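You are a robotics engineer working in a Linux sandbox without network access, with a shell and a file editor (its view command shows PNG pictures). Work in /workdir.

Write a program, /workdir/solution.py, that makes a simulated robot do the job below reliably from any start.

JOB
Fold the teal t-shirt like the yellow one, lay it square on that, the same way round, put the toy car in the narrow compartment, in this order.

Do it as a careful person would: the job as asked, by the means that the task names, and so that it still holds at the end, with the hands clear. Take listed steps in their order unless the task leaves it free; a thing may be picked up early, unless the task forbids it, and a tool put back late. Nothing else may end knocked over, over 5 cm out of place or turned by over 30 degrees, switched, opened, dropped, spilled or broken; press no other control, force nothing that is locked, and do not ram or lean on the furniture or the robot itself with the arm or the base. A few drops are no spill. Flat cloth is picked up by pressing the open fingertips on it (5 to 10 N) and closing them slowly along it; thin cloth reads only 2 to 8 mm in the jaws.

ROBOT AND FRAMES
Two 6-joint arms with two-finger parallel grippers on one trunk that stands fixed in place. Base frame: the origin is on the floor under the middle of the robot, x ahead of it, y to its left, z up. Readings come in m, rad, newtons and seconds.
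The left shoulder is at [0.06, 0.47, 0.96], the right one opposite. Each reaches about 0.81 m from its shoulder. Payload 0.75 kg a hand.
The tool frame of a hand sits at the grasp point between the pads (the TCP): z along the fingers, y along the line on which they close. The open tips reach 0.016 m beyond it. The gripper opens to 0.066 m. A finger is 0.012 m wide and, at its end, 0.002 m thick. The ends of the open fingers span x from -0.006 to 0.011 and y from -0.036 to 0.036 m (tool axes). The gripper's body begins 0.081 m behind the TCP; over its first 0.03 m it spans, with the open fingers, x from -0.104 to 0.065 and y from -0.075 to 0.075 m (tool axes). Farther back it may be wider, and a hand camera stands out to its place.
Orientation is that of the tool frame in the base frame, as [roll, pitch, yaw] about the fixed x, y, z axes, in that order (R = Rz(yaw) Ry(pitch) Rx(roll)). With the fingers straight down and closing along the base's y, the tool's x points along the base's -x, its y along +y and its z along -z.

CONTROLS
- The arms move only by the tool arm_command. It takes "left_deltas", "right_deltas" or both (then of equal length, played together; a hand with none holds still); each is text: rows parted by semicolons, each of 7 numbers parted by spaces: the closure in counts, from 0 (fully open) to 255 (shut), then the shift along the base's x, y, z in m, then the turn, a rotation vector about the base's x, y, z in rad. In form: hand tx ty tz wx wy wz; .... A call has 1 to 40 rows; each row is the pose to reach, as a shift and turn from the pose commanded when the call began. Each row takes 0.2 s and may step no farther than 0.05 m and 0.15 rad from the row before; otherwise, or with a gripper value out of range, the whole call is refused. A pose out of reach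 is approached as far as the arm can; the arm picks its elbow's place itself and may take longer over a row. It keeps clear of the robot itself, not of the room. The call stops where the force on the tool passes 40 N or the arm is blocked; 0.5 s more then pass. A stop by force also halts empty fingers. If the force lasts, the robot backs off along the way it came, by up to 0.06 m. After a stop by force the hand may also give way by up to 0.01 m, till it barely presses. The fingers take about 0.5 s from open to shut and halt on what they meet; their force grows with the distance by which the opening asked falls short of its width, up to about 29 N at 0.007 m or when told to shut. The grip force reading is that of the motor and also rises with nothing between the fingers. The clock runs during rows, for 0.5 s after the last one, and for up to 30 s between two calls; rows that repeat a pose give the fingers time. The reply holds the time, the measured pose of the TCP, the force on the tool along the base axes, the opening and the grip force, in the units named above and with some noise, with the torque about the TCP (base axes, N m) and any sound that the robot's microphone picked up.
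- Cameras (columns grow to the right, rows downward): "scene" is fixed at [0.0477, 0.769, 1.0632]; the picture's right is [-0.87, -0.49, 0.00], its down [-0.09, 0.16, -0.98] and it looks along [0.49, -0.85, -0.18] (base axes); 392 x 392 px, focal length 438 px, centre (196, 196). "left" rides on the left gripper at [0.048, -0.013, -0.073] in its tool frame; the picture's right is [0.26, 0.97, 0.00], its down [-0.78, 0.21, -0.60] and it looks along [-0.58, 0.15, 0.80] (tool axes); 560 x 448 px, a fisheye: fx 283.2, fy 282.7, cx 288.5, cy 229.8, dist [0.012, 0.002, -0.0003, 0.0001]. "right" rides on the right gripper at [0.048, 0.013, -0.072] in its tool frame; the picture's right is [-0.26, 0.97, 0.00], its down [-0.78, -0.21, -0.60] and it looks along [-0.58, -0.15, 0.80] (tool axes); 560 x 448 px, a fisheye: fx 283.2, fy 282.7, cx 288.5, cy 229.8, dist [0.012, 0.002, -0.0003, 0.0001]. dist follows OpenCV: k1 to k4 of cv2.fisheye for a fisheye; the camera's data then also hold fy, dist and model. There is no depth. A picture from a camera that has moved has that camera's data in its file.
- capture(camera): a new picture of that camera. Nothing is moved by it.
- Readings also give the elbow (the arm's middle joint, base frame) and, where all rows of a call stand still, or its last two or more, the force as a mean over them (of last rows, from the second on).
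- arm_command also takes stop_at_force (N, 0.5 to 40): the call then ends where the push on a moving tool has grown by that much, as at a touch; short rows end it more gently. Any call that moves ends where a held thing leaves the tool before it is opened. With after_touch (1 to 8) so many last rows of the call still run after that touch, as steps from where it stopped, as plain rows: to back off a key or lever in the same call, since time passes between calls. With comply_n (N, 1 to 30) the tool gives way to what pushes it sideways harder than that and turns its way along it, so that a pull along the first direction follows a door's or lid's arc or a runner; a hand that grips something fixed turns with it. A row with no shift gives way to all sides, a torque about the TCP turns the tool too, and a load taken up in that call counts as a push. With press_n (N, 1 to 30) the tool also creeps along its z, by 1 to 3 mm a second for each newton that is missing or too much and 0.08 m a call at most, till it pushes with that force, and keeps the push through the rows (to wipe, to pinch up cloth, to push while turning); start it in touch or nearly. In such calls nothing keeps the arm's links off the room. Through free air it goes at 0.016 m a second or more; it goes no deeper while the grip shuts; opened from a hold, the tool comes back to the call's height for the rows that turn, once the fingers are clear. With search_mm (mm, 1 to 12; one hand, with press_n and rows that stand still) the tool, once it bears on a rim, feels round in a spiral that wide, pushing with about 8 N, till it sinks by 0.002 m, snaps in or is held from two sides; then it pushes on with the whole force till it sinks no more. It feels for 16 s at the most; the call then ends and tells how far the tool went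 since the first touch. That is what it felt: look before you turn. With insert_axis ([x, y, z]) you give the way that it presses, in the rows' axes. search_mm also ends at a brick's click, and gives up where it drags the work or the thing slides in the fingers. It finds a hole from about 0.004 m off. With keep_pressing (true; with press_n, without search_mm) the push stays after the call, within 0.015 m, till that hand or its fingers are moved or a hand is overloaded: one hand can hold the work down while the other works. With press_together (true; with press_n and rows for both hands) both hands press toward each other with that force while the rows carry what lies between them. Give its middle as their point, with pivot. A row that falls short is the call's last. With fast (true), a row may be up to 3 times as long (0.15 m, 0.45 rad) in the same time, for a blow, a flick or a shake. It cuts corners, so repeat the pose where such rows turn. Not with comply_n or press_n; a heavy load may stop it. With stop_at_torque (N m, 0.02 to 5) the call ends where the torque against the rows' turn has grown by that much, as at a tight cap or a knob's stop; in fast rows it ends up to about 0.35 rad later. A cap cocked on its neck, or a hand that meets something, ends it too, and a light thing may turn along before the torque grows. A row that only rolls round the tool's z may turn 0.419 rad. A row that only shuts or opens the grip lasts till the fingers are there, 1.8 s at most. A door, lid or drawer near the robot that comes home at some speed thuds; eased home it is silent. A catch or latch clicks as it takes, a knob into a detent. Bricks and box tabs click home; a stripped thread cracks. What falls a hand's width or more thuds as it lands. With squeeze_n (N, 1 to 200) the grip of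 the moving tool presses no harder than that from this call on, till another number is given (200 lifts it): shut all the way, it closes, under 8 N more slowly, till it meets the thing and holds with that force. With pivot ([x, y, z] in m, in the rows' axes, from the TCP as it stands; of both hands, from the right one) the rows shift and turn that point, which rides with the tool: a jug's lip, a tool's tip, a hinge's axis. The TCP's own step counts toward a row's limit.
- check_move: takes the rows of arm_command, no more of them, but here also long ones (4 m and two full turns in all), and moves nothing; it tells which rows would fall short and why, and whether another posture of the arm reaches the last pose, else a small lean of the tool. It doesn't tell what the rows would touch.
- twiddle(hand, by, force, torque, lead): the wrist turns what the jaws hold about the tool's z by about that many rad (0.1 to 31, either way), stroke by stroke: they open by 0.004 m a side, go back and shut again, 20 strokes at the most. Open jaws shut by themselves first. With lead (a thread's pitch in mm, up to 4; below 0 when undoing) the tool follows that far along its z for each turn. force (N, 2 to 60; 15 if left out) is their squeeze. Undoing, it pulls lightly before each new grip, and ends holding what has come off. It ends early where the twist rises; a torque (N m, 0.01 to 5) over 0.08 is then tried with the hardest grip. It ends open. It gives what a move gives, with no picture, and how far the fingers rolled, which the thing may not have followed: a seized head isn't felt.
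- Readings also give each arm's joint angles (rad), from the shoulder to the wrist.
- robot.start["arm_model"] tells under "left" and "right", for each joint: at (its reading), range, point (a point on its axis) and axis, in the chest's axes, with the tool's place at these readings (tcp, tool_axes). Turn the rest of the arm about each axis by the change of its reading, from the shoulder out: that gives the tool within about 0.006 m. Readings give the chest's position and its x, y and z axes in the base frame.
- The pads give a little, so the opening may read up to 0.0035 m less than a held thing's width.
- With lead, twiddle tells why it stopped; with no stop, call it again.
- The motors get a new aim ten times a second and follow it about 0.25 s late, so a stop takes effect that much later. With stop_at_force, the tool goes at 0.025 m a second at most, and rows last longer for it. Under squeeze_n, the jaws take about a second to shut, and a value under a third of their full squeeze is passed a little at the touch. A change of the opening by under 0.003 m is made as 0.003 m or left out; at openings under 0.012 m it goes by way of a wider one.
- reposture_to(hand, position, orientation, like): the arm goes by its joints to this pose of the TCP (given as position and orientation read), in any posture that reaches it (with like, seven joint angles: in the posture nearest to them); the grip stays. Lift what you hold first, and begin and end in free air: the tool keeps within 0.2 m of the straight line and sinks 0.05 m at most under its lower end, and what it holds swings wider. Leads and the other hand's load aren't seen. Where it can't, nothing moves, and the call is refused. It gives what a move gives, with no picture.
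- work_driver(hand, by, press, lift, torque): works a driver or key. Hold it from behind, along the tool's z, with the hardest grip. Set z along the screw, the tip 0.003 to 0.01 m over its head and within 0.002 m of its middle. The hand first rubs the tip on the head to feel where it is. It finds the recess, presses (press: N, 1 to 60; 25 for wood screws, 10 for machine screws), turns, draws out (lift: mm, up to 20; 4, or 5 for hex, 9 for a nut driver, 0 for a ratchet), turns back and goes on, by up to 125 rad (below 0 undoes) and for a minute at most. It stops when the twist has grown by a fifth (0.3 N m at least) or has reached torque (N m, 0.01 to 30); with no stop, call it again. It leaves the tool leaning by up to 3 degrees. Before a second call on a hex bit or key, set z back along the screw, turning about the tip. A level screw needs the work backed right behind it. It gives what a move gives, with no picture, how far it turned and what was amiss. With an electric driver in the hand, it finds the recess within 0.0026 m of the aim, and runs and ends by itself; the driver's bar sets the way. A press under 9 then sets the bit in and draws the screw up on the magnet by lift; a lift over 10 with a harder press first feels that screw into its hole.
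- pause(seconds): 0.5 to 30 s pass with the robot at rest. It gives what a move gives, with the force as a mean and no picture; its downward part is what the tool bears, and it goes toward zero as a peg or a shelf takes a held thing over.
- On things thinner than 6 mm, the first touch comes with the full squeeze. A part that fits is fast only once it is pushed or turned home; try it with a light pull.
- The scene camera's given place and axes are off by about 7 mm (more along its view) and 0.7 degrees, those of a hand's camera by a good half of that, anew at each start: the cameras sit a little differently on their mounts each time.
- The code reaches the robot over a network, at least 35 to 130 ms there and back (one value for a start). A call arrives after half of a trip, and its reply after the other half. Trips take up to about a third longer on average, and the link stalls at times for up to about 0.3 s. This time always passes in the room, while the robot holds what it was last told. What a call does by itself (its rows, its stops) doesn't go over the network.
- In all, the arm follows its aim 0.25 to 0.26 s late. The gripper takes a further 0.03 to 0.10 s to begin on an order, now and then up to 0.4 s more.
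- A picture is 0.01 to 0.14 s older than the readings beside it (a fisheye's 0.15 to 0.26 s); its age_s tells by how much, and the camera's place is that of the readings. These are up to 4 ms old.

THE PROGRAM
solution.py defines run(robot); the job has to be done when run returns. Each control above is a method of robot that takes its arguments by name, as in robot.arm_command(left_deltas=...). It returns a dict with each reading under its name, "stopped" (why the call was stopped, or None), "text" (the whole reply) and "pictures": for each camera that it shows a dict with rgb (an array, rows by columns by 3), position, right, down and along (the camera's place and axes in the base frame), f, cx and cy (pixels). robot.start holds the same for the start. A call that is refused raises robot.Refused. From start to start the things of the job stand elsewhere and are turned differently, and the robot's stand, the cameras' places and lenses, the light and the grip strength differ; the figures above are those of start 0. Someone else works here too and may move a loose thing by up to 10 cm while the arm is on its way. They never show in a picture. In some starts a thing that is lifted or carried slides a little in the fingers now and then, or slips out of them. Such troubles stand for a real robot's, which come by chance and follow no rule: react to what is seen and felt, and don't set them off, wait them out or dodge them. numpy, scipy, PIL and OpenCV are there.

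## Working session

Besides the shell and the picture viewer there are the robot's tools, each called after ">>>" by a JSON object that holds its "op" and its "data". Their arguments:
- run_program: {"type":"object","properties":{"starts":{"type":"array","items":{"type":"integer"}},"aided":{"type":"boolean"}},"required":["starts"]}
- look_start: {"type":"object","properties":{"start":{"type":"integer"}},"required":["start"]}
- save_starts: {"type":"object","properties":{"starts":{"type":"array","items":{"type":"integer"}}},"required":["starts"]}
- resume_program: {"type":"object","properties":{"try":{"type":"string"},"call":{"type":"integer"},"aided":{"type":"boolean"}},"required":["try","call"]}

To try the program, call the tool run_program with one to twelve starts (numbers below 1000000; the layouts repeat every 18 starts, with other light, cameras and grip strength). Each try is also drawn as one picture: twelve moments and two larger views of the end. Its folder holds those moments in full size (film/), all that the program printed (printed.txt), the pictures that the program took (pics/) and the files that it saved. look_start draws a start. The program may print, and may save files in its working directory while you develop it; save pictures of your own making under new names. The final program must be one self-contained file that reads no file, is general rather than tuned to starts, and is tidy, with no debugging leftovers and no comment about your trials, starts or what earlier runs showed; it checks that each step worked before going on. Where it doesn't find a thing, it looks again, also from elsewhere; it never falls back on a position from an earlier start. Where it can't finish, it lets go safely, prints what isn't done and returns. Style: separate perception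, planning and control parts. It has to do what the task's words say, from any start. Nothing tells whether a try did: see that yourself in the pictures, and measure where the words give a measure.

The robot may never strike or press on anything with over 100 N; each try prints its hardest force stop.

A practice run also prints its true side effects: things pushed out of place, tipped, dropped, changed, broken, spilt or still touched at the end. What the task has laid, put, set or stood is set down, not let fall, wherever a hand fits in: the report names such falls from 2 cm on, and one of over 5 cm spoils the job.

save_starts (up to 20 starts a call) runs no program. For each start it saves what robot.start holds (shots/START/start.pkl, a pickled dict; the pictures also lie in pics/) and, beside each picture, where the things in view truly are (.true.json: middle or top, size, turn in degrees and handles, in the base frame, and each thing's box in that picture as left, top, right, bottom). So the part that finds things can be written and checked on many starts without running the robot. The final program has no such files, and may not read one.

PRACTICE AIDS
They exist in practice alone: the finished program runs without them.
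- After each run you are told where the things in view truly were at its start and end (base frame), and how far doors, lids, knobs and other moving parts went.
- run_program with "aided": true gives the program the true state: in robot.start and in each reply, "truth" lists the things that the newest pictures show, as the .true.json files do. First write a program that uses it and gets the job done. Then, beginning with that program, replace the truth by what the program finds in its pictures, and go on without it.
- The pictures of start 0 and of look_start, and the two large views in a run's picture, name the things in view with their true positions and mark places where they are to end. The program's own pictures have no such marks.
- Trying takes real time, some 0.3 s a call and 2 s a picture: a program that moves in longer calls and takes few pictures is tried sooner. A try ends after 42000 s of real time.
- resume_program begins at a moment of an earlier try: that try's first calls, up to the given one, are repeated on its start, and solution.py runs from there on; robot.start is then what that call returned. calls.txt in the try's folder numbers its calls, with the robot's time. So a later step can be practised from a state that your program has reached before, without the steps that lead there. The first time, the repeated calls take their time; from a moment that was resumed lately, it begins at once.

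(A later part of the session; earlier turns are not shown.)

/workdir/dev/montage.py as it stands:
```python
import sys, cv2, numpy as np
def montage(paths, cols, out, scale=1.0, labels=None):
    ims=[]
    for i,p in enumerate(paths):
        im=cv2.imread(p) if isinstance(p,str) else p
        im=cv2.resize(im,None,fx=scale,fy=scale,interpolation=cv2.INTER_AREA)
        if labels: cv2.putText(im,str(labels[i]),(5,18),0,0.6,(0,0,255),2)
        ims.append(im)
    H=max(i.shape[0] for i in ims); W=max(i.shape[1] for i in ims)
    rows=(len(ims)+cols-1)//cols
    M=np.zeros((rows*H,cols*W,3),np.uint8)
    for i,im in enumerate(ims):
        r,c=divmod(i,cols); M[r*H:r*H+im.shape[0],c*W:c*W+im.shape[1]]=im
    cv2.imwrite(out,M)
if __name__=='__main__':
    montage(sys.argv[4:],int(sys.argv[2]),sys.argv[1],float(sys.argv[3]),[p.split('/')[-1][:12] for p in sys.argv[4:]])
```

```bash
cd /workdir; cat dev/steps3.py
```

```text
from steps2 import *
def strip_of(b,w,y=0.18,height=0.45,yaws=(-25,20)):
    V=see(b,(w.x0+0.09,y),yaws,height); o=shirt_outline(V,0.008); k=block_around(o,0).facing(np.pi/2); log('NOTE strip',k); return o,k
def end_points(o,k,sign,inset,side):
    """pinch points (far, near) at one end"""
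    q=k.local(o); q[:,0]*=sign; P=[]
    band=q[(q[:,0]>q[:,0].max()-0.06)&(q[:,0]<q[:,0].max()-0.025)]
    for s in (band[:,1].min()+side,band[:,1].max()-side):
        e=q[abs(q[:,1]-s)<0.005,0].max(); P.append(k.centre+along(k.yaw)*sign*(e-inset)+perp(along(k.yaw))*s)
    return P
def leaning(arm,tip,yaw,least,toward=None): return reaching(arm,tip,yaw,yaw if toward is None else toward,rad(least))
def pinch_at(arm,place,yaw,least,height=0):
    R=leaning(arm,above(place,height-0.012),yaw,least).R
    return Pose(above(place,height)+0.006*np.clip(R[2,0]/0.15,-1,1)*R[:,0],R)
def hem_fold2(b,w,yend=0.125,film=True):
    L,R=b.arms['left'],b.arms['right']; o,k=strip_of(b,w); u=along(k.yaw); Y=(k.yaw-rad(160),k.yaw-rad(20))
    P=lambda j:end_points(o,k,-1,0.016+0.004*j,0.022); log('NOTE hem points',P(0),'collar',end_points(o,k,1,0,0.022))
    pinch_retry(b,lambda j:{h:pinch_at(b.arms[h],p,y,30) for h,p,y in zip(HANDS,P(j),Y)},opening=0.024)
    p=[b.pose(h).tip[:2] for h in HANDS]; T=yend-p[1][1]
    legs=[(0,0.03),(0,0.215),(0.3*T,0.2),(0.6*T,0.14),(0.88*T,0.06),(T,0.03)]
    def go(legs):
        W={h:[reaching(b.arms[h],above(q+u*s,z),y,(y+b.arms[h].bearing(q+u*s))/2,rad(30)) for s,z in legs] for h,q,y in zip(HANDS,p,Y)}
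        log('NOTE margins',{h:[round(b.arms[h].margin(x),2) for x in W[h]] for h in W}); b.move(step=0.025,**W)
    go(legs[:2]); scene(b); view(b,'left'); view(b,'right',False); go(legs[2:4]); scene(b); go(legs[4:]); scene(b)
    release(b,list(HANDS),0.024); b.travel(right=PARK)
def roll_test(b,w,side=0.012,opening=0.045,force=7,inset=0.02):
    L,R=b.arms['left'],b.arms['right']; o,k=strip_of(b,w,yaws=(-25,)); u=along(k.yaw); Y=(k.yaw-rad(180),k.yaw)
    q=k.local(o); e=q[abs(q[:,1])<0.05,0].min(); band=q[abs(q[:,0]-e-inset)<0.006]
    P=[k.centre+u*(e+inset)+perp(u)*s for s in (band[:,1].min()+side,band[:,1].max()-side)]; log('NOTE points',P)
    pinchp(b,opening=opening,force=force,lift=0,**{h:pinch_at(b.arms[h],p,y,20) for h,p,y in zip(HANDS,P,Y)})
    view(b,'left',False); view(b,'right',False)
    b.holding={h:False for h in HANDS}
    p=[b.pose(h).tip[:2] for h in HANDS]
    def go(legs):
        W={h:[reaching(b.arms[h],above(q+u*s,z),y,y,rad(20)) for s,z in legs] for h,q,y in zip(HANDS,p,Y)}
        log('NOTE margins',{h:[round(b.arms[h].margin(x),2) for x in W[h]] for h in W}); b.move(step=0.025,**W)
    go([(0,0.03),(0.03,0.15)]); scene(b); view(b,'left'); view(b,'right',False); log('NOTE widths',b.width,b.grip_force)
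def roll_points(o,k,sign,inset,side):
    u=along(k.yaw)*sign; q=k.local(o)*[sign,1]; band=q[(q[:,0]>q[:,0].max()-0.07)&(q[:,0]<q[:,0].max()-0.03)]; P=[]
    for s,g in ((band[:,1].min(),1),(band[:,1].max(),-1)):
        e=q[abs(q[:,1]-s-g*0.022)<0.004,0].max()-inset; edge=(g*(g*q[abs(q[:,0]-e)<0.006,1]).min())
        P.append(k.centre+u*e+perp(along(k.yaw))*(edge+g*side))
    return P
def hem_fold3(b,w,opening=0.036,side=0.010,inset=0.016,back=0.06,top=0.21,T=None):
    L,R=b.arms['left'],b.arms['right']; o,k=strip_of(b,w,yaws=(-25,)); u=along(k.yaw); Y=(k.yaw-rad(180),k.yaw)
    P=roll_points(o,k,-1,inset,side); log('NOTE points',P,'collar',roll_points(o,k,1,0,0))
    pinchp(b,opening=opening,lift=0,**{h:pinch_at(b.arms[h],p,y,20) for h,p,y in zip(HANDS,P,Y)})
    p=[x+g*perp(u)*0.003 for x,g in zip(P,(-1,1))]
    def go(legs):
        W={h:[reaching(b.arms[h],above(q+u*s,z),y,(y+b.arms[h].bearing(q+u*s))/2,rad(20)) for s,z in legs] for h,q,y in zip(HANDS,p,Y)}
        log('NOTE margins',{h:[round(b.arms[h].margin(x),2) for x in W[h]] for h in W}); b.move(step=0.025,**W)
    go([(0,0.03),(-back*0.5,0.13),(-back,top)]); scene(b); v=view(b,'left'); c=teal(SHOTS[-1])['neck']
    T=(np.array(c[:2])-p[1])@u-0.018; log('NOTE T',T,b.width)
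    go([(0.1*T,top),(0.35*T,top-0.025),(0.65*T,0.125)]); scene(b); go([(0.9*T,0.06),(T,0.028)]); scene(b)
    release(b,list(HANDS),0.03); b.travel(right=PARK)
def roll_points(o,k,sign,inset,side):
    u=along(k.yaw)*sign; q=k.local(o)*[sign,1]; band=q[(q[:,0]>q[:,0].max()-0.07)&(q[:,0]<q[:,0].max()-0.03)]; P=[]
    for s,g in ((band[:,1].min(),1),(band[:,1].max(),-1)):
        e=q[abs(q[:,1]-s-g*0.03)<0.008,0].max()-inset; edge=(g*(g*q[abs(q[:,0]-e+0.004)<0.008,1]).min())
        P.append(k.centre+u*e+perp(along(k.yaw))*(edge+g*side))
    return P
def pinch_at(arm,place,yaw,least,height=0):
    toward=yaw if np.cos(yaw-arm.bearing(place))>0 else yaw+np.pi
    R=reaching(arm,above(place,height-0.012),yaw,toward,rad(least)).R
    return Pose(above(place,height)+0.006*np.clip(R[2,0]/0.15,-1,1)*R[:,0],R)
def hem_fold4(b,w,opening=0.044,side=0.014,inset=0.018,back=0.06,top=0.21):
    L,R=b.arms['left'],b.arms['right']; o,k=strip_of(b,w); u=along(k.yaw); Y=(k.yaw,k.yaw-np.pi)
    P=roll_points(o,k,-1,inset,side); log('NOTE points',P,'collar',roll_points(o,k,1,0,0))
    pinch_retry(b,lambda j:{h:pinch_at(b.arms[h],p,y,20) for h,p,y in zip(HANDS,roll_points(o,k,-1,inset+0.003*j,side+0.004*j),Y)},opening=opening)
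    p=[x+g*perp(u)*0.004 for x,g in zip(P,(-1,1))]
    def go(legs):
        W={h:[reaching(b.arms[h],above(q+u*s,z),y-g*rad(t),(k.yaw-np.pi*(g>0)+b.arms[h].bearing(q+u*s))/2,rad(ln)) for s,z,t,ln in legs] for h,q,y,g in zip(HANDS,p,Y,(1,-1))}
        log('NOTE margins',{h:[round(b.arms[h].margin(x),2) for x in W[h]] for h in W}); b.move(step=0.025,turn=0.13,**W)
    go([(0,0.03,0,20),(-back*0.5,0.13,20,30),(-back,top,60,40)]); scene(b); c=teal(SHOTS[-1])['neck']
    T=(np.array(c[:2])-p[1])@u-0.018; log('NOTE T',T,b.width)
    go([(0.1*T,top,110,40),(0.35*T,top-0.025,150,35),(0.65*T,0.125,175,30)]); scene(b); go([(0.9*T,0.06,180,25),(T,0.028,180,25)]); scene(b)
    release(b,list(HANDS),0.03); b.travel(right=PARK)
def press_path(b,h,path,force=4,z=0.005,opening=0.066,step=0.02):
    """path: (xy,yaw) list"""
    a=b.arms[h]; P=[pinch_at(a,xy,y,0) for xy,y in path]; log('NOTE press margins',[round(a.margin(p),2) for p in P])
    dn=[Pose(p.tip+UP*(z-press_depth(b,h,p.tip,force)),p.R) for p in P]
    b.travel(opening=opening,**{h:Pose(P[0].tip+UP*0.07,P[0].R)}); b.move(step=0.015,**{h:dn[0]})
    b.move(step=step,turn=0.07,**{h:dn[1:]}); b.move(**{h:Pose(P[-1].tip+UP*0.07,P[-1].R)})
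def turn_strip(b,w,s=0.15,yc=0.09):
    o,k=strip_of(b,w); u=along(k.yaw); p=k.centre+u*(s-k.size[0]/2); x=w.x0+0.005+k.size[0]-s; y0=k.yaw-np.pi
    press_path(b,'left',[(p,y0),((p[0]+0.6*(x-p[0]),0.11),y0*0.75),((x-0.01,0.11),y0*0.4),((x,yc),0)])
    V=see(b,(w.x0+0.19,yc)); return V
def strip_x(b,w,x=0.19,y=0.09,height=0.5,yaws=(-25,20)):
    V=see(b,(w.x0+x-0.03,y),yaws,height); o=shirt_outline(V,0.008); k=block_around(o,0); k=k.facing(0); log('NOTE strip',k); return o,k
def turn_rest(b,w,s=0.15,yc=0.09):
    o,k=strip_x(b,w); u=along(k.yaw); p=k.centre-u*(s-k.size[0]/2); x=w.x0+0.005+k.size[0]-s; t=-k.yaw; lag=rad(25)*np.sign(t); y1=rad(-10)
    press_path(b,'left',[(p,y1-t-lag),((x,yc),y1),((x,yc),y1-lag*0.8)])
def scoop(b,G,lean=40,depth=0.022,opening=0.045,h0=0.0005):
    """G: hand -> (edge point, inward heading, yaw)"""
    lean=rad(lean)
    def at(h,s,z,op):
        e,a,yaw=G[h]; R=tool_axes(yaw,lean,a); low=R[:,1]*-np.sign(R[2,1])
        return Pose(above(e+along(a)*s,z)-low*op/2,R)
    log('NOTE scoop margins',[round(b.arms[h].margin(at(h,depth,0,opening)),2) for h in G])
    b.travel(opening=opening,**{h:at(h,-0.03,0.06,opening) for h in G})
    b.move(step=0.015,**{h:[at(h,-0.018,0.015,opening),at(h,-0.014,h0,opening)] for h in G})
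    b.move(step=0.01,**{h:at(h,depth,h0,opening) for h in G}); scene(b)
    ops=list(np.linspace(opening,0,6)[1:])+[0,0]; b.play({h:[at(h,depth,h0+0.001*i,op) for i,op in enumerate(ops[1:]+[0])] for h in G},{h:ops for h in G})
    for h in G: log('PINCH scoop',h,b.width[h],b.pose(h).tip); b.holding[h]=b.width[h]>EMPTY_WIDTH
    for i,h in enumerate(G): view(b,h,i==0)
def collar_flip(b,w,inset=0.014,top=0.2):
    o,k=strip_x(b,w); u=along(k.yaw); P=roll_points(o,k,-1,inset,0)[::-1]; log('NOTE points',P)
    A=(k.yaw-np.pi/2,k.yaw+np.pi/2); Y=(k.yaw-np.pi,k.yaw+np.pi)
    scoop(b,{h:(p,a,y) for h,p,a,y in zip(HANDS,P,A,Y)})
    p=[q+along(a)*0.008 for q,a in zip(P,A)]
    def go(legs):
        W={h:[reaching(b.arms[h],above(q+u*s,z),y+g*rad(t),a+g*rad(sw),rad(40)) for s,z,t,sw in legs] for h,q,y,a,g in zip(HANDS,p,Y,A,(1,-1))}
        log('NOTE margins',{h:[round(b.arms[h].margin(x),2) for x in W[h]] for h in W}); b.move(step=0.025,turn=0.13,**W)
    go([(0,0.03,0,0),(-0.02,0.12,40,0),(-0.04,top,75,0)]); scene(b); c=np.mean(teal(SHOTS[-1])['own_corners'][:2],0)
    T=(c[:2]-p[1])@u-0.025; log('NOTE T',T,b.width)
    go([(0.1*T,top,110,0),(0.35*T,top-0.025,140,0),(0.65*T,0.125,165,10)]); scene(b); go([(0.9*T,0.06,180,15),(T,0.025,180,15)]); scene(b)
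    b.set_opening(list(HANDS),0.025); b.move(step=0.015,**{h:[Pose(b.aim[h].tip-b.aim[h].R[:,2]*0.04,b.aim[h].R),Pose(b.aim[h].tip-b.aim[h].R[:,2]*0.05+UP*0.08,b.aim[h].R)] for h in HANDS}); b.travel(right=PARK)
def swing_strip(b,w,s=0.085,arm=0.205,pull=0.075,end=-8):
    o,k=strip_of(b,w); u=along(k.yaw); p=k.centre+u*(s-k.size[0]/2); pivot=p+u*arm; a0=k.yaw-np.pi; path=[]
    for t in np.linspace(0,1,9):
        a=a0+(rad(end)-a0)*t
        if 0<t<0.4: pivot=pivot+along(a)*pull/3
        path.append((pivot+along(a)*arm,a))
    log('NOTE swing',path[-1]); press_path(b,'left',path)
def collar_flip(b,w,inset=0.05,top=0.18,lean=40):
    o,k=strip_x(b,w,y=0.13); u=along(k.yaw); P=side_points(o,k,inset-k.size[0]/2); log('NOTE points',P)
    A=(k.yaw-np.pi/2,k.yaw+np.pi/2); Y=(k.yaw,k.yaw)
    scoop(b,{h:(p,a,y) for h,p,a,y in zip(HANDS,P,A,Y)})
    p=[q+along(a)*0.012 for q,a in zip(P,A)]; side=np.array([0,-0.02])
    def pose(h,tip,yaw,a,g):
        opts=[Pose(tip,tool_axes(yaw,rad(ln),a+g*rad(sw))) for sw in range(0,50,5) for ln in (lean,lean+5,lean+10)]
        return max(opts,key=lambda P:min(b.arms[h].margin(P),0.1))
    def go(legs):
        W={h:[pose(h,above(q+u*s+side*(z>0.031 or s>0),z),y+g*rad(t)*m,a,g) for s,z,t in legs] for h,q,y,a,g,m in zip(HANDS,p,Y,A,(1,-1),(0.94,0.8))}
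        log('NOTE margins',{h:[round(b.arms[h].margin(x),2) for x in W[h]] for h in W}); b.move(step=0.025,turn=0.13,**W)
    go([(0,0.03,0),(-0.025,0.12,40),(-0.05,top,75)]); scene(b); c=np.mean(teal(SHOTS[-1])['own_corners'][:2],0)
    T=(c[:2]-p[1])@u-inset+0.005; log('NOTE T',T,b.width)
    go([(0.1*T,top,110),(0.35*T,top-0.025,140),(0.65*T,0.125,165)]); scene(b); go([(0.9*T,0.06,180),(T,0.025,180)]); scene(b)
    b.set_opening(list(HANDS),0.025); b.move(step=0.015,**{h:[Pose(b.aim[h].tip-b.aim[h].R[:,2]*0.04,b.aim[h].R),Pose(b.aim[h].tip-b.aim[h].R[:,2]*0.05+UP*0.08,b.aim[h].R)] for h in HANDS}); b.travel(right=PARK)
def side_points(o,k,s):
    """left and right edge of a strip lying along x, at s from its middle"""
    q=k.local(o); band=q[abs(q[:,0]-s)<0.005,1]
    return [k.centre+along(k.yaw)*s+perp(along(k.yaw))*e for e in (band.max(),band.min())]
def scoop(b,G,lean=40,depth=0.022,opening=0.045,look=True):
    """G: hand -> (edge point, inward heading, yaw)"""
    lean=rad(lean); z0={h:0 for h in G}
    def at(h,s,z,op):
        e,a,yaw=G[h]; R=tool_axes(yaw,lean,a); low=R[:,1]*-np.sign(R[2,1])
        return Pose(above(e+along(a)*s,z+z0[h])-low*op/2,R)
    log('NOTE scoop margins',[round(b.arms[h].margin(at(h,depth,0,opening)),2) for h in G])
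    b.travel(opening=opening,**{h:at(h,-0.03,0.06,opening) for h in G})
    b.move(step=0.015,**{h:[at(h,-0.016,0.012,opening),at(h,-0.014,-0.005,opening)] for h in G})
    z0={h:b.pose(h).tip[2]-at(h,0,0,opening).tip[2] for h in G}; log('NOTE table',z0)
    b.move(step=0.01,**{h:[at(h,-0.014,0.001,opening),at(h,depth,0.003,opening)] for h in G})
    if look: scene(b)
    ops=list(np.linspace(opening,0,6)[1:])+[0,0]; b.play({h:[at(h,depth,0.003+0.0007*i,op) for i,op in enumerate(ops[1:]+[0])] for h in G},{h:ops for h in G})
    for h in G: log('PINCH scoop',h,b.width[h],b.pose(h).tip); b.holding[h]=b.width[h]>EMPTY_WIDTH
    if look:
        for i,h in enumerate(G): view(b,h,i==0)
```

>>> {"op": "resume_program", "data": {"try": "041_start0", "call": 63, "aided": true}}

```text
start 0: the program ran to its end; ended at 168 s after 29 calls; force stops 0; side effects: none; picture: runs/042_start0/film.png
truly, at the start (base frame, m): teal t-shirt middle [0.573, 0.34, 0.762], its own corners (two of the hem, then the upper outer ends) [[0.488, 0.322, 0.742], [0.578, 0.256, 0.741], [0.635, 0.278, 0.741], [0.464, 0.392, 0.741]], the middle of its top edge [0.634, 0.346, 0.742], 26% lying open; toy car middle [0.475, -0.253, 0.759], turned 115.0 degrees
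truly, at the end (base frame, m): teal t-shirt middle [0.472, 0.12, 0.753], its own corners (two of the hem, then the upper outer ends) [[0.576, 0.176, 0.75], [0.552, 0.093, 0.752], [0.493, 0.072, 0.749], [0.472, 0.193, 0.758]], the middle of its top edge [0.552, 0.116, 0.751], 35% lying open; toy car middle [0.475, -0.253, 0.759], turned 115.0 degrees; narrow compartment top [0.601, -0.318, 0.77], turned -82.0 degrees; small glue bottle middle [0.485, -0.52, 0.793], turned -90.0 degrees; round paste brush middle [0.396, -0.554, 0.757], turned 0.0 degrees; spare roller sleeve middle [0.563, -0.495, 0.77], turned 90.0 degrees; pink gift box middle [0.721, -0.301, 0.774], turned -82.0 degrees
```

```bash
cd /workdir; cat dev/h.py dev/steps.py dev/steps2.py
```

```text
import sys,os,glob,pickle,time
sys.path.insert(0,'/workdir/dev')
for _f in sorted(glob.glob(os.environ.get('SRC','/workdir/src')+'/*.py')): exec(compile(open(_f).read(),_f,'exec'),globals())
np.set_printoptions(suppress=True,linewidth=200,precision=4)
from montage import montage
d=np.radians
MODEL=pickle.load(open('/workdir/shots/0/start.pkl','rb'))['arm_model']
T0=time.time(); STATES={}; SHOTS=[]
def log(*a):
    with open('log.txt','a') as f: print(*a,file=f)
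def key(reply): return (round(reply['time_s'],1),)+tuple(np.round(reply['left_position'],2))+tuple(np.round(reply['right_position'],2))
def trace(b,paths):
    o=b.reply
    for h in paths:
        P=b.pose(h)
        log(f"  t={o['time_s']:.1f} ({time.time()-T0:.0f}s) {h} tip={P.tip.round(4)} e={((P.tip-b.aim[h].tip)*1000).round(1)} eR={np.degrees(rotvec(P.R@b.aim[h].R.T)).round(1)} w={b.width[h]} gf={b.grip_force[h]} F={o[h+'_wrist_force']}",(o['stopped'] or '')[:90], 'SHORT '+o['text'][o['text'].find('short')-60:][:200] if 'short' in o['text'] else '')
    STATES[o['time_s']]=dict(sent=dict(b.sent),aim=dict(b.aim),lag=dict(b.lag),opening=dict(b.opening),read=dict(b.read))
    pickle.dump({t:{k:{h:tuple(v) if isinstance(v,tuple) else v for h,v in x.items()} for k,x in s.items()} for t,s in STATES.items()},open('states.pkl','wb'))
def startno(): return int(os.getcwd().split('start')[-1])
def body(robot,cal=True):
    b=Body(robot,robot.start.get('arm_model') or MODEL); s=startno()
    if cal:
        f=f'/workdir/cal/{s}.pkl'
        X=pickle.load(open(f if os.path.exists(f) else f'/workdir/runs/004_start{s}/cal.pkl','rb'))[0]
        for h in HANDS: b.arms[h].errors=X[h]; b.restart(h)
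    t=robot.start['time_s']
    if t>0:
        for f in sorted(glob.glob(f'/workdir/runs/*_start{s}/states.pkl'))[::-1]:
            S=pickle.load(open(f,'rb')); ts=[x for x in S if x<=t+0.15]
            if ts and t-max(ts)<4 and all(dist(S[max(ts)]['read'][h][0],b.read[h].tip)<0.003 for h in HANDS):
                x=S[max(ts)]; b.lag=x['lag']; b.opening=x['opening']; b.sent={h:Pose(*x['sent'][h]) for h in HANDS}; b.aim={h:Pose(*x['aim'][h]) for h in HANDS}; log('state from',f,max(ts)); break
        for h in HANDS: b.holding[h]=b.opening[h]==SHUT and b.width[h]>0.001
    return b
def shot(b,h,settle=True):
    if settle and h!='scene': b.take(b.robot.pause(seconds=0.5))
    o=b.robot.capture(camera=h); pic=o['pictures'][h]
    rec=dict(side=h,pic=pic,truth=o.get('truth'),read={k:tuple(v) for k,v in b.read.items()},w=dict(b.width),errors=b.arms[h].errors.copy() if h in HANDS else None)
    SHOTS.append(rec); pickle.dump(SHOTS,open('log.pkl','wb'))
    for t in o.get('truth') or []:
        if t['name'].startswith('teal'): log('  shot',len(SHOTS)-1,h,'truth',t.get('own_corners'),t.get('neck'),t.get('lies_open'),t.get('top_z'))
    return rec
def teal(rec):
    for t in rec['truth'] or []:
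        if t['name'].startswith('teal'): return t
def fit(b,h,tip,yaw,free=True):
    a=b.arms[h]; tip=np.array(tip,float); best=None
    for lean in d(np.arange(0,50 if tip[2]<0.85 else 90,2.5)):
        P=Pose(tip,tool_axes(yaw,lean,a.bearing(tip) if free else yaw)); m=a.margin(P)
        if m>0.15: return P
        if best is None or m>best[0]: best=(m,P)
    log('LOW margin',h,tip,best[0]); return best[1]
def pinch(b,h,xy,yaw,opening=0.035,force=8,rows=6,lift=0.03,R=None,z=0):
    a=b.arms[h]
    if R is None:
        best=None
        for lean in d(np.arange(0,50,2.5)):
            s=1 if np.cos(yaw-a.bearing(xy))>0 else -1
            R=tool_axes(yaw,s*lean); m=min(a.margin(Pose(above(xy,k),R)) for k in (-0.01,0.06))
            if best is None or m>best[0]: best=(m,R)
            if m>0.15: break
        R=best[1]
    b.travel(opening=opening,**{h:Pose(above(xy,0.07+z),R)})
    b.move(step=0.02,**{h:Pose(above(xy,0.022+z),R)})
    e=b.pose(h).tip-b.aim[h].tip; e[2]=0
    depth=force*a.radius(xy)**2/310
    b.move(step=0.008,**{h:Pose(above(xy,z-depth)-e,R)})
    b.set_opening([h],SHUT,rows)
    if lift: b.move(step=0.015,**{h:Pose(above(xy,lift+z),R)})
    b.holding[h]=b.width[h]>EMPTY_WIDTH
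    log('PINCH',h,xy,b.width[h],b.grip_force[h]); return b.holding[h]
def cam_of(rec):
    c=Camera(rec['pic'])
    if rec['side'] in HANDS:
        a=Arm(MODEL[rec['side']],np.array([0,0,0.96])); a.errors=rec['errors']; r=Pose(*rec['read'][rec['side']]); t=a.true_pose(r); M=t.R@r.R.T
        c.p=t.tip+M@(c.p+c.R@a.errors[15:18]-r.tip); c.R=M@c.R@rot(a.errors[12:15])
    return c
def sync(b):
    for h,s in zip(HANDS,(1,-1)):
        P=Pose(np.array([0.36,0.3*s,1.08]),tool_axes(0))
        b.take(b.robot.reposture_to(hand=h,position=tcp(P).tolist(),orientation=Rotation.from_matrix(P.R).as_euler('xyz').tolist()))
        b.sent[h]=P; b.aim[h]=b.pose(h)
def look(b,*pts,h='left',yaw=0):
    for p in pts:
        b.travel(opening=0.066,**{h:fit(b,h,p,d(yaw))}); r=shot(b,h)
    return r
PARK=Pose(np.array([0.3,-0.25,1.0]),tool_axes(d(30)))
def slide(b,h,p,q,yaw,turn,force=6,opening=0.066,z=0.003):
    a=b.arms[h]; p=np.array(p,float); q=np.array(q,float)
    b.travel(opening=opening,**{h:Pose(above(p,0.06),tool_axes(yaw))})
    dep=lambda x: z-force*a.radius(x)**2/310
    b.move(step=0.012,**{h:Pose(above(p,dep(p)),tool_axes(yaw))})
    b.move(step=0.02,turn=0.08,**{h:Pose(above(q,dep(q)),tool_axes(yaw+turn))})
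    b.move(**{h:Pose(above(q,0.07),tool_axes(yaw+turn))})
def release(b,hands,opening=0.03,up=0.08):
    b.set_opening(hands,opening); b.move(**{h:Pose(b.aim[h].tip+UP*up,b.aim[h].R) for h in hands})
def pinch_R(b,h,xy,yaw):
    a=b.arms[h]; best=None
    for lean in d(np.arange(0,50,2.5)):
        s=1 if np.cos(yaw-a.bearing(xy))>0 else -1
        R=tool_axes(yaw,s*lean); m=min(a.margin(Pose(above(xy,k),R)) for k in (-0.01,0.06))
        if best is None or m>best[0]: best=(m,R)
        if m>0.15: break
    if best[0]<0.05: log('LOW pinch',h,xy,best[0])
    return best[1]
def pinch2(b,opening=0.03,force=7,rows=5,lift=0.02,**T):
    """T: hand -> (xy,yaw) or (xy,R)"""
    R={h:pinch_R(b,h,*T[h]) if np.ndim(T[h][1])==0 else T[h][1] for h in T}; P=lambda z,e=None:{h:Pose(above(T[h][0],z[h] if isinstance(z,dict) else z)-(e[h] if e else 0),R[h]) for h in T}
    b.travel(opening=opening,**P(0.075)); b.move(step=0.02,**P(0.025))
    e={h:b.pose(h).tip-b.aim[h].tip for h in T}
    for h in T: e[h][:2]+=along(b.arms[h].bearing(T[h][0]))*0.02*max(b.arms[h].radius(T[h][0])-0.4,0)
    b.move(step=0.009,**P({h:0.002-force*b.arms[h].radius(T[h][0])**2/310 for h in T},e))
    b.set_opening(list(T),SHUT,rows)
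    at={h:b.pose(h).tip for h in T}
    if lift: b.move(step=0.015,**P(lift))
    for h in T: b.holding[h]=b.width[h]>EMPTY_WIDTH; log('PINCH',h,T[h][0],'at',at[h],b.width[h],b.grip_force[h])
DEBUG={}
def view(b,h,settle=True):
    r=shot(b,h,settle); v=View(r['pic'],b.arms[h],b.read[h]); v.truth=r['truth']; return v
def view_of(r):
    a=Arm(MODEL[r['side']],np.array([0,0,0.96])); a.errors=r['errors']; return View(r['pic'],a,Pose(*r['read'][r['side']]))
SURVEY=[((0.36,0.30,1.12),0,0,0),((0.44,0.42,1.05),60,0,0),((0.42,0.38,1.0),20,25,-90),((0.40,0.25,1.0),-20,25,90),((0.34,0.2,0.92),-10,0,0),((0.42,0.26,1.10),-80,0,0),((0.56,0.25,1.08),-150,22,-25),((0.52,0.22,1.05),-30,15,-25)]
class W: pass
def setup(robot):
    """body + world; surveys at time 0, else loads the world of an earlier run of this start"""
    s=startno(); f=f'/workdir/cal/{s}.pkl'; g=f'/workdir/cal/w{s}.pkl'; w=W()
    if robot.start['time_s']==0:
        b=body(robot,os.path.exists(g)); sync(b)
        if not os.path.exists(g):
            V=[]
            for p,yaw,lean,to in SURVEY:
                b.travel(**{h:Pose(np.array(p)*[1,k,1],tool_axes(d(yaw*k),d(lean),d(to*k))) for h,k in zip(HANDS,(1,-1))})
                V+=[view(b,'left'),view(b,'right',False)]
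            sent=dict(b.sent); T=calibrate(V,[b.arms[h] for h in HANDS])
            for h in HANDS: b.aim[h]=b.pose(h)
            pile=find_pile(V); box=find_box(V,pile)
            X=dict(table=T,pile=pile,box=box,comp=find_compartment(V,box),car=find_car(V),lid=find_lid(V,box))
            pickle.dump(({h:b.arms[h].errors for h in HANDS},tuple(T)),open(f,'wb')); pickle.dump({k:v and tuple(v) for k,v in X.items()},open(g,'wb'))
            os.rename('log.pkl','survey.pkl'); SHOTS.clear()
    else: b=body(robot)
    for k,v in pickle.load(open(g,'rb')).items(): setattr(w,k,v and (Table if k=='table' else Block)(*v))
    c=w.box.corners(); w.x0=w.table.near; w.y0=max(-0.05,c[:,1].max()+0.04 if c[np.argmax(c[:,1]),0]<w.x0+0.38 else -1)
    log('NOTE world',w.table,w.y0)
    return b,w
def runno(): return int(os.path.basename(os.getcwd())[:3])
def see(b,target,yaws=(-25,20),height=0.45,h='left'):
    V=[]
    for y in yaws:
        b.travel(opening=0.066,**{h:viewing(b.arms[h],np.array(target)+perp(along(0))*y*0.002,height,d(y))}); V.append(view(b,h))
    return V
def press_depth(b,h,xy,force): return force*b.arms[h].radius(xy)**2/310
def pinchp(b,opening=0.03,force=7,rows=5,lift=0.02,**P):
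    """P: hand -> Pose on the cloth"""
    up=lambda z,e=None:{h:Pose(P[h].tip+UP*(z[h] if isinstance(z,dict) else z)-(e[h] if e else 0),P[h].R) for h in P}
    b.travel(opening=opening,**up(0.075)); b.move(step=0.02,**up(0.025))
    e={h:b.pose(h).tip-b.aim[h].tip for h in P}
    for h in P: e[h][:2]+=along(b.arms[h].bearing(P[h].tip))*0.02*max(b.arms[h].radius(P[h].tip)-0.4,0)
    b.move(step=0.009,**up({h:0.002-press_depth(b,h,P[h].tip,force) for h in P},e))
    b.set_opening(list(P),SHUT,rows)
    at={h:b.pose(h).tip for h in P}
    if lift: b.move(step=0.015,**up(lift))
    for h in P: b.holding[h]=b.width[h]>EMPTY_WIDTH; log('PINCH',h,P[h].tip,'at',at[h],b.width[h],b.grip_force[h])
    return all(b.holding[h] for h in P)
def wait(b,s): b.take(b.robot.pause(seconds=s)); b.check_holds()
def mark(b,name): log('NOTE MARK',name,'t=',b.reply['time_s'],f'real {time.time()-T0:.0f}')
from h import *
def hang_xy(w): return np.array([w.x0+0.14,min(w.y0+0.17,0.18)])
def side_view(b,w,a,zc=0.93):
    xy=hang_xy(w); y=b.arms['right'].bearing(xy)+d(a)
    return Pose(np.append(xy+[0,-0.03]-along(y)*0.18,zc+0.04),tool_axes(y,d(65)))
def first_pinch(b,w):
    L=b.arms['left']
    V=see(b,(w.x0+0.17,w.table.left-0.15)); o=shirt_outline(V)
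    cs=[c for c in outline_corners(o) if c.sharpness>d(60)]; c=min(cs,key=lambda c:L.radius(c.place))
    log('NOTE corner',c)
    p=c.place+0.012*c.inward; yaw=heading(c.inward)
    yaw=min((yaw,wrap(yaw+np.pi)),key=lambda y:abs(wrap(y-L.bearing(p))))
    b.travel(opening=0.066,right=side_view(b,w,45))
    return pinchp(b,lift=0,left=pinching(L,p,yaw))
def hang(b,w,zc=0.93):
    L,R=b.arms['left'],b.arms['right']; xy=hang_xy(w)
    top=reaching(L,np.append(xy,zc+0.41),L.bearing(xy),least=d(60))
    mid=reaching(L,np.append((b.aim['left'].tip[:2]+xy)/2,1.1),L.bearing(xy),least=d(30))
    b.move(step=0.04,left=[Pose(b.aim['left'].tip+UP*0.04,b.aim['left'].R),mid,top]); wait(b,1.0); V=[view(b,'right',False)]
    A,B=side_view(b,w,45),side_view(b,w,-40); M=side_view(b,w,0); M=Pose(M.tip,tool_axes(R.bearing(xy),d(42)))
    qs=[R.inverse(p) for p in (b.aim['right'],B)]; log('NOTE q',np.degrees(qs).round())
    b.move(step=0.04,turn=0.13,right=[M,B]); V.append(view(b,'right'))
    top=b.pose('left').tip; E=hanging_ends(V,top); e=max(E,key=lambda e:dist(e,top))-UP*0.004; log('NOTE ends',np.round(E,3).tolist(),'holder',top)
    G=tool_axes(R.bearing(xy)-d(35),d(78))
    b.move(step=0.03,opening=0.055,right=[Pose(e-0.06*G[:,2],G),Pose(e-0.02*G[:,2],G),Pose(e+0.008*G[:,2],G)])
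    b.set_opening(['right'],SHUT,2); view(b,'right',False)
    span=dist(b.pose('left').tip,e); b.holding['right']=b.width['right']>EMPTY_WIDTH
    log('PINCH air',b.width['right'],'span',span); return span
def both(b,legs,yaws,step=0.028):
    P={h:[reaching(b.arms[h],above(l[k][:2],l[k][2]),(l[k][3] if len(l[k])>3 else yaws[k])) for l in legs] for k,h in enumerate(HANDS)}
    log('NOTE margins',{h:[round(b.arms[h].margin(p),2) for p in P[h]] for h in P}); b.move(step=step,**P)
def diagonal_lay(b,w,span,drop=0.285):
    g=span-0.02; x0,y0=w.x0,w.y0+0.05*(w.y0<0); xe=np.clip(x0+0.015,0.27,0.35); yaws=(d(-45),d(60))
    leg=lambda x,h:((x,y0+g,h),(x,y0,h))
    both(b,[((x0+0.17,y0+0.33,0.5),(x0+0.17,y0+0.03,0.26)),leg(xe+0.23,drop+0.05),leg(xe+0.275,drop+0.02),leg(xe+0.195,drop-0.07),leg(xe+0.035,0.06),leg(xe,0.02)],yaws)
def side_hold(b,w,tilt=0):
    L=b.arms['left']; V=see(b,(w.x0+0.15,w.y0+0.2),(-25,)); o=shirt_outline(V); H=b.pose('right').tip[:2]
    cs=[c for c in outline_corners(o) if c.sharpness>d(55)]; c=max(cs,key=lambda c:c.place[0]-0.3*c.place[1]); p=c.place+0.012*c.inward
    log('NOTE B',c,dist(p,H)); yaw=wrap(heading(c.inward)+np.pi)
    if not pinchp(b,lift=0,left=pinching(L,p,yaw)): return
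    w.yawB=yaw+np.pi/2+d(20)-heading(p-H); return True
def yaw_of(P): return heading(-perp(P.R[:2,1]))
def curtain_fold(b,w,tilt=0):
    xf=max(w.x0+0.005,0.26); y0=w.y0+0.012; y1=y0+0.258; xa=xf+0.083+0.231; w.xf=xf
    l,r=b.pose('left').tip,b.pose('right').tip; yl=yaw_of(b.aim['left']); yaws=(yl+d(110)-heading(l-r),d(65)); sh=0.025
    leg=lambda x,h,dx=0.0,k=1:((x,y1+sh*k,h+0.095),(x-dx,y0+sh*k,h))
    both(b,[((l[0]-0.02,l[1]+0.02,0.06,yl),(r[0]+0.01,r[1],0.05)),((xf+0.25,y1-0.02,0.33,(yl+yaws[0])/2),(xf+0.12,y0+sh,0.24)),leg(xa-0.02,0.39,0.06),leg(xa+0.04,0.38,0.07)],yaws,0.035)
    both(b,[leg(xa-0.04,0.305,0.02),leg(xa-0.12,0.225,0,0.7),((xf+0.03,y1,0.18),(xf+0.03,y0,0.085)),((xf-0.027,y1,0.14),(xf-0.015,y0,0.04)),
        ((xf+0.03,y1,0.10),(xf+0.01,y0,0.034)),((xf+0.095,y1,0.05),(xf+0.03,y0,0.025)),((xf+0.132,y1,0.018),(xf+0.04,y0,0.014))],yaws)
    release(b,list(HANDS),0.025)
def pinch_retry(b,plan,tries=3,**kw):
    """plan(k) -> {hand: Pose}"""
    for k in range(tries):
        P={h:p for h,p in plan(k).items() if not b.holding[h]}
        if pinchp(b,lift=0,**P,**kw): return
        release(b,[h for h in P if not b.holding[h]],0.03,0.04)
    raise Failure('pinch')
def second_fold(b,w):
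    L,R=b.arms['left'],b.arms['right']; b.travel(right=PARK)
    V=see(b,(w.x0+0.11,w.y0+0.18)); o=shirt_outline(V); lie=fit_pattern(o,OPEN_SIDE); th=lie.angle; log('NOTE lie',lie)
    q=lie.pattern(o); edge=[q[abs(q[:,1]-k)<0.004,0].min() for k in (0.03,0.1,0.2,0.3)]; log('NOTE edge',np.round(edge,3))
    cr,cl=corner_near(o,lie.table(HEM_CORNER)),corner_near(o,lie.table(SLEEVE_TIP)); log('NOTE corners',cr,cl)
    pr=lambda k:cr.place+(0.016+0.005*k)*cr.inward; pl=lambda k:cl.place+(0.012+0.005*k)*cl.inward
    yl=wrap(heading(cl.inward)+np.pi); yr=heading(cr.inward)-np.pi/2
    pinch_retry(b,lambda k:dict(left=pinching(L,pl(k),yl),right=pinching(R,pr(k),yr)),opening=0.024)
    sr,sl=lie.pattern(b.pose('right').tip),lie.pattern(b.pose('left').tip); f=0.083
    def leg(k,hl,hr): return (tuple(lie.table((f+(sl[0]-f)*k,sl[1])))+(hl,),tuple(lie.table((f+(sr[0]-f)*k,sr[1])))+(hr,))
    both(b,[leg(0.97,0.025,0.014),leg(0.6,0.065,0.026),leg(0,0.08,0.034),leg(-0.6,0.06,0.028),leg(-0.97,0.022,0.015)],(yl,yr),0.022)
    release(b,list(HANDS),0.025); b.travel(right=PARK)
def half_fold(b,w,var=0):
    L=b.arms['left']; V=see(b,(w.x0+0.09,w.y0+0.18))
    o=shirt_outline(V); k=block_around(o,0).facing(np.pi/2); log('NOTE strip',k); u=along(k.yaw); q=k.local(o)
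    mid=q[abs(q[:,1])<0.01,0]; hem,n=k.centre+u*mid.min(),k.centre+u*mid.max()
    ins=(0.009,0.017)[var]; yaw=k.yaw-(np.pi,np.pi/2)[var]
    pinch_retry(b,lambda j:dict(left=pinching(L,n-(ins+0.004*j)*u,yaw)),opening=0.024); p=b.pose('left').tip[:2]
    e=hem+ins*u; way=[(0.01,0.025),(0.15,0.06),(0.5,0.075),(0.85,0.06),(1,0.025)]
    b.move(step=0.022,left=[reaching(L,above(p+(e-p)*k,h),yaw) for k,h in way])
    release(b,['left'],0.024); see(b,(w.x0+0.07,w.y0+0.1),height=0.35)
from steps import *
def scene(b): shot(b,'scene')
def shoulder_hold(b,w,var=0):
    L=b.arms['left']; V=see(b,(w.x0+0.15,w.y0+0.2),(-25,)); o=shirt_outline(V); lie=fit_pattern(o,OPEN_TOP); log('NOTE lie',lie)
    q=lie.pattern(o); s=0.105; top=q[abs(q[:,0]-s)<0.004,1].max(); log('NOTE shoulder edge',top)
    yaw=lie.angle if var==0 else lie.angle+rad(70)
    pinch_retry(b,lambda k:dict(left=pinching(L,lie.table((s,top-(0.018,0.012)[var]-0.005*k)),yaw)),opening=0.024)
    w.turn=-lie.angle
def curtain_lay(b,w,film=False):
    xf=max(w.x0+0.03,0.29); l,r=b.pose('left').tip,b.pose('right').tip; span=dist(l[:2],r[:2]); y0=w.y0+0.012; y1=y0+span; log('NOTE span',span)
    yl=yaw_of(b.aim['left']); yaws=(yl+w.turn,d(65)); xo=min(xf+0.44,0.795)
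    def leg(xl,hl,xr,hr,sh=0): return ((xl,y0+sh+np.sqrt(span**2-(xl-xr)**2-(hl-hr)**2),hl),(xr,y0+sh,hr))
    both(b,[((l[0]-0.01,l[1],0.05,yl),(r[0]+0.005,r[1]+0.003,0.04)),((xf+0.2,y1-0.02,0.26,(yl+yaws[0])/2),(xf+0.08,y0,0.24)),leg(xo-0.16,0.375,xo-0.24,0.36)],yaws,0.035)
    legs=[leg(xo,0.345,xo-0.10,0.32),leg(xf+0.36,0.29,xf+0.31,0.26),leg(xf+0.28,0.245,xf+0.255,0.21),leg(xf+0.15,0.14,xf+0.13,0.125),leg(xf+0.02,0.035,xf-0.005,0.045),leg(xf,0.018,xf-0.03,0.025)]
    if film:
        for k in ([0],[1],[2],[3],[4,5]): both(b,[legs[i] for i in k],yaws,0.032); scene(b)
    else: both(b,legs,yaws,0.032)
    R=b.arms['right']; b.move(step=0.02,right=[reaching(R,above((xf+x,y0),h),yaws[1]) for x,h in ((-0.015,0.045),(0.012,0.045),(0.03,0.03),(0.04,0.016))])
    release(b,list(HANDS),0.025)
def side_line(o,side):
    """the straight near (-1) or far (+1) edge of the shirt: point, direction (toward the collar)"""
    ys=np.linspace(o[:,1].min()+0.03,o[:,1].max()-0.06,20); P=np.array([(side*(side*o[abs(o[:,1]-y)<0.003,0]).max(),y) for y in ys])
    vx,vy,x,y=cv2.fitLine(np.float32(P),cv2.DIST_L1,0,0.001,0.001).ravel(); u=np.array([vx,vy],float)*np.sign(vy)
    log('NOTE edge',side,np.round((P-[x,y])@perp(u)*-1000).astype(int)); return np.array([x,y],float),u
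def second_fold2(b,w,W=0.172,film=True):
    L,R=b.arms['left'],b.arms['right']; b.travel(right=PARK)
    V=see(b,(w.x0+0.15,w.y0+0.18)); o=shirt_outline(V); lie=fit_pattern(o,OPEN_SIDE); log('NOTE lie',lie)
    e,u=side_line(o,-1); n=-perp(u)
    cr=corner_near(o,lie.table(HEM_CORNER)); far=o[o@n>(o@n).max()-0.004].mean(0); cl=corner_near(o,lie.table(SLEEVE_TIP)) or Corner(far,-n,0); log('NOTE corners',cr,cl)
    pr=lambda k:cr.place+(0.016+0.005*k)*cr.inward; pl=lambda k:cl.place+(0.012+0.005*k)*cl.inward
    yl=wrap(heading(cl.inward)+np.pi); yr=heading(cr.inward)-np.pi/2
    pinch_retry(b,lambda k:dict(left=pinching(L,pl(k),yl),right=pinching(R,pr(k),yr)),opening=0.024)
    P=[b.pose(h).tip[:2] for h in HANDS]; F=[max((p-e)@n-W-x,0.033) for p,x in zip(P,(0.032,0))]; log('NOTE flaps',F)
    f=F[0]; K=[(0.97,0.025,0.015),(0.55,0.48*f+0.025,0.03),(0.05,0.95*f+0.015,0.04),(-0.3,0.9*f+0.012,0.04),(-0.7,0.55*f+0.012,0.03),(-0.92,0.035,0.022),(-1.0,0.02,0.016)]
    both(b,[tuple(tuple(p-n*f*(1-k))+(h,) for p,f,h in zip(P,F,H)) for k,*H in K],(yl,yr),0.025)
    release(b,list(HANDS),0.025); b.travel(right=PARK)

def hem_fold(b,w,peak=0.085):
    L=b.arms['left']; V=see(b,(w.x0+0.09,w.y0+0.18))
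    o=shirt_outline(V); k=block_around(o,0).facing(np.pi/2); log('NOTE strip',k); u=along(k.yaw); q=k.local(o)
    lo=q[q[:,0]<q[:,0].min()+0.03]; c=(lo[:,1].min()+lo[:,1].max())/2
    hem=k.centre+u*q[abs(q[:,1]-c)<0.015,0].min()+perp(u)*c; end=k.centre+u*(q[:,0].max()-0.04)
    yaw=k.yaw-np.pi
    pinch_retry(b,lambda j:dict(left=pinching(L,hem+(0.011+0.004*j)*u,yaw)),opening=0.024); p=b.pose('left').tip[:2]
    way=[(0.0,0.03),(0.15,0.09),(0.42,0.175),(0.58,0.175),(0.85,0.085),(1,0.025)]; P=[reaching(L,above(p+(end-p)*k,h),yaw) for k,h in way]
    b.move(step=0.025,left=P[:4]); scene(b); b.move(step=0.025,left=P[4:])
    release(b,['left'],0.024)
def packet_of(b,w):
    V=see(b,(w.x0+0.09,w.y0+0.25),height=0.4); o=shirt_outline(V,0.012); k=block_around(o,0).facing(np.pi/2); log('NOTE packet',k); w.packet=k
    u=along(k.yaw); q=k.local(o); near=q[q[:,0]<q[:,0].min()+0.04]; m=(near[:,1].min()+near[:,1].max())/2
    return k,k.centre+u*q[abs(q[:,1]-m)<0.02,0].min()+perp(u)*m
def crease_grasp(b,w):
    L,R=b.arms['left'],b.arms['right']; lean=rad(45)
    for _ in range(3):
        k,c=packet_of(b,w); a=k.yaw+np.clip(wrap(R.bearing(c)-k.yaw),-rad(15),rad(15)); u=along(a); G=tool_axes(a-np.pi/2,lean,a); U=np.append(u,0)
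        low=-(np.cos(lean)*U+np.sin(lean)*UP)
        def at(s,h,op,shift=0): return Pose(above(c+u*s-along(k.yaw)*shift,h)-low*op/2,G)
        shift=next(x for x in np.arange(0,0.2,0.01) if R.margin(at(0.015,0,0.066,x))>0.04); log('NOTE shift',shift)
        if shift==0: break
        p=c+0.04*along(k.yaw); slide(b,'left',p,p-along(k.yaw)*(shift+0.02),k.yaw-np.pi,0,force=4,z=0.008)
    b.travel(opening=0.066,left=Pose(np.array([0.33,0.42,1.05]),tool_axes(0)),right=at(-0.04,0.06,0.066))
    b.move(step=0.015,right=[at(-0.02,0.02,0.066),at(-0.015,-0.001,0.066),at(0.015,-0.001,0.066)]); scene(b)
    ops=[0.055,0.044,0.033,0.022,0.011,0,0,0]; b.play({'right':[at(0.015+0.003*i,0.0,op) for i,op in enumerate(ops[1:]+[0])]},{'right':ops})
    log('PINCH crease',b.width['right'],b.pose('right').tip); b.holding['right']=b.width['right']>EMPTY_WIDTH
    t=b.aim['right'].tip; yaw=a-np.pi/2
    b.move(step=0.03,right=[reaching(R,t+U*0.02+UP*0.06,yaw,a,rad(40)),reaching(R,t+UP*0.22-U*0.02,yaw,a,rad(30))]); scene(b)
def lay_on_pile(b,w):
    R=b.arms['right']; P=w.pile.facing(0); f=along(P.yaw); c=P.centre+0.007*f; top=P.top-TABLE_Z; yaw=P.yaw+np.pi/2
    def at(s,h,least): return reaching(R,above(c+f*s,top+h),yaw,P.yaw,rad(least))
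    out=next(s for s in np.arange(0.11,0,-0.005) if R.margin(Pose(above(c+f*s,top+0.19),tool_axes(yaw,rad(70),P.yaw)))>0.08); log('NOTE out',out)
    b.move(step=0.03,right=[at(-0.15,0.24,15)]); scene(b)
    b.move(step=0.03,right=[Pose(above(c+f*out,top+0.195),tool_axes(yaw,rad(70),P.yaw))]); scene(b)
    b.move(step=0.02,right=[Pose(above(c+f*(out-0.035),top+0.135),tool_axes(yaw,rad(56),P.yaw))]); scene(b)
    b.move(step=0.02,right=[Pose(above(c-f*0.02,top+0.075),tool_axes(yaw,rad(46),P.yaw)),at(-0.078,0.025,40)]); scene(b)
    b.set_opening(['right'],0.025); b.move(step=0.015,right=[at(-0.11,0.04,40),at(-0.12,0.12,30)])
    see(b,c,(0,25),0.3,'right'); scene(b)

def collar_fold(b,w,var=0,peak=0.115):
    L=b.arms['left']; V=see(b,(w.x0+0.09,w.y0+0.18))
    o=shirt_outline(V); k=block_around(o,0).facing(np.pi/2); log('NOTE strip',k); u=along(k.yaw); q=k.local(o)
    def end(sign):
        e=q[sign*q[:,0]>(sign*q[:,0]).max()-0.03]; c=(e[:,1].min()+e[:,1].max())/2
        return k.centre+u*sign*(sign*q[abs(q[:,1]-c)<0.012,0]).max()+perp(u)*c
    n,hem=end(1),end(-1); u=unit(n-hem); log('NOTE ends',n,hem)
    ins=(0.009,0.017)[var]; yaw=heading(u)-(np.pi,np.pi/2)[var]
    pinch_retry(b,lambda j:dict(left=pinching(L,n-(ins+0.004*j)*u,yaw)),opening=0.024); p=b.pose('left').tip[:2]
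    e=hem+ins*u; way=[(0.0,0.03),(0.13,0.075),(0.35,peak-0.015),(0.55,peak),(0.72,peak-0.005),(0.9,0.05),(1,0.027)]; P=[reaching(L,above(p+(e-p)*k,h),yaw) for k,h in way]
    b.move(step=0.025,left=P[:4]); scene(b); b.move(step=0.025,left=P[4:])
    release(b,['left'],0.024)
def middle_grasp(b,w,back=0.07,opening=0.05):
    L,R=b.arms['left'],b.arms['right']
    for _ in range(3):
        V=see(b,(w.x0+0.09,w.y0+0.08),(-25,),height=0.4); o=shirt_outline(V,0.012); k=block_around(o,0).facing(-np.pi/2); log('NOTE packet',k); w.packet=k
        u=along(k.yaw); c=k.centre-u*(k.size[0]/2-back); yaw=k.yaw+np.pi/2
        shift=next(x for x in np.arange(0,0.2,0.01) if R.margin(Pose(above(c+u*x,0),tool_axes(yaw,rad(10))))>0.12); log('NOTE shift',shift)
        if shift==0: break
        p=k.centre; slide(b,'left',p,p+u*(shift+0.01),k.yaw,0,force=4,z=0.008)
    b.travel(left=Pose(np.array([0.33,0.42,1.05]),tool_axes(0)))
    pinchp(b,opening=opening,lift=0,right=pinching(R,c,yaw,0.005)); scene(b)
    G=b.aim['right']; w.lean=np.arccos(-G.R[2,2]); w.back=back
    b.move(step=0.02,right=[Pose(G.tip+UP*0.05,G.R),reaching(R,G.tip+UP*0.2,yaw)]); scene(b)
def lay_middle(b,w):
    R=b.arms['right']; P=w.pile.facing(0); f=along(P.yaw); c=P.centre+0.005*f; top=P.top-TABLE_Z; yaw=P.yaw+np.pi/2; end=w.back-w.packet.size[0]/2
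    def at(s,h,least=0): return reaching(R,above(c+f*s,top+h),yaw,P.yaw,rad(least))
    out=next(s for s in np.arange(0.1,-0.1,-0.005) if R.margin(Pose(above(c+f*s,top+0.14),tool_axes(yaw,rad(66),P.yaw)))>0.13); log('NOTE out',out)
    b.move(step=0.03,right=[at(-0.13,0.17,15),Pose(above(c+f*out,top+0.145),tool_axes(yaw,rad(66),P.yaw))]); scene(b)
    b.move(step=0.02,right=[Pose(above(c+f*(end+0.03),top+0.08),tool_axes(yaw,rad(52),P.yaw))]); scene(b)
    b.move(step=0.02,right=[at(end-0.012,0.045),at(end,0.02)]); scene(b)
    G=b.aim['right']; b.set_opening(['right'],0.04,2); b.move(step=0.015,right=[Pose(G.tip+UP*0.03-G.R[:,2]*0.02,G.R),at(end-0.04,0.12,30)])
    see(b,c+0.05*f,(0,),0.3,'right'); scene(b)
```

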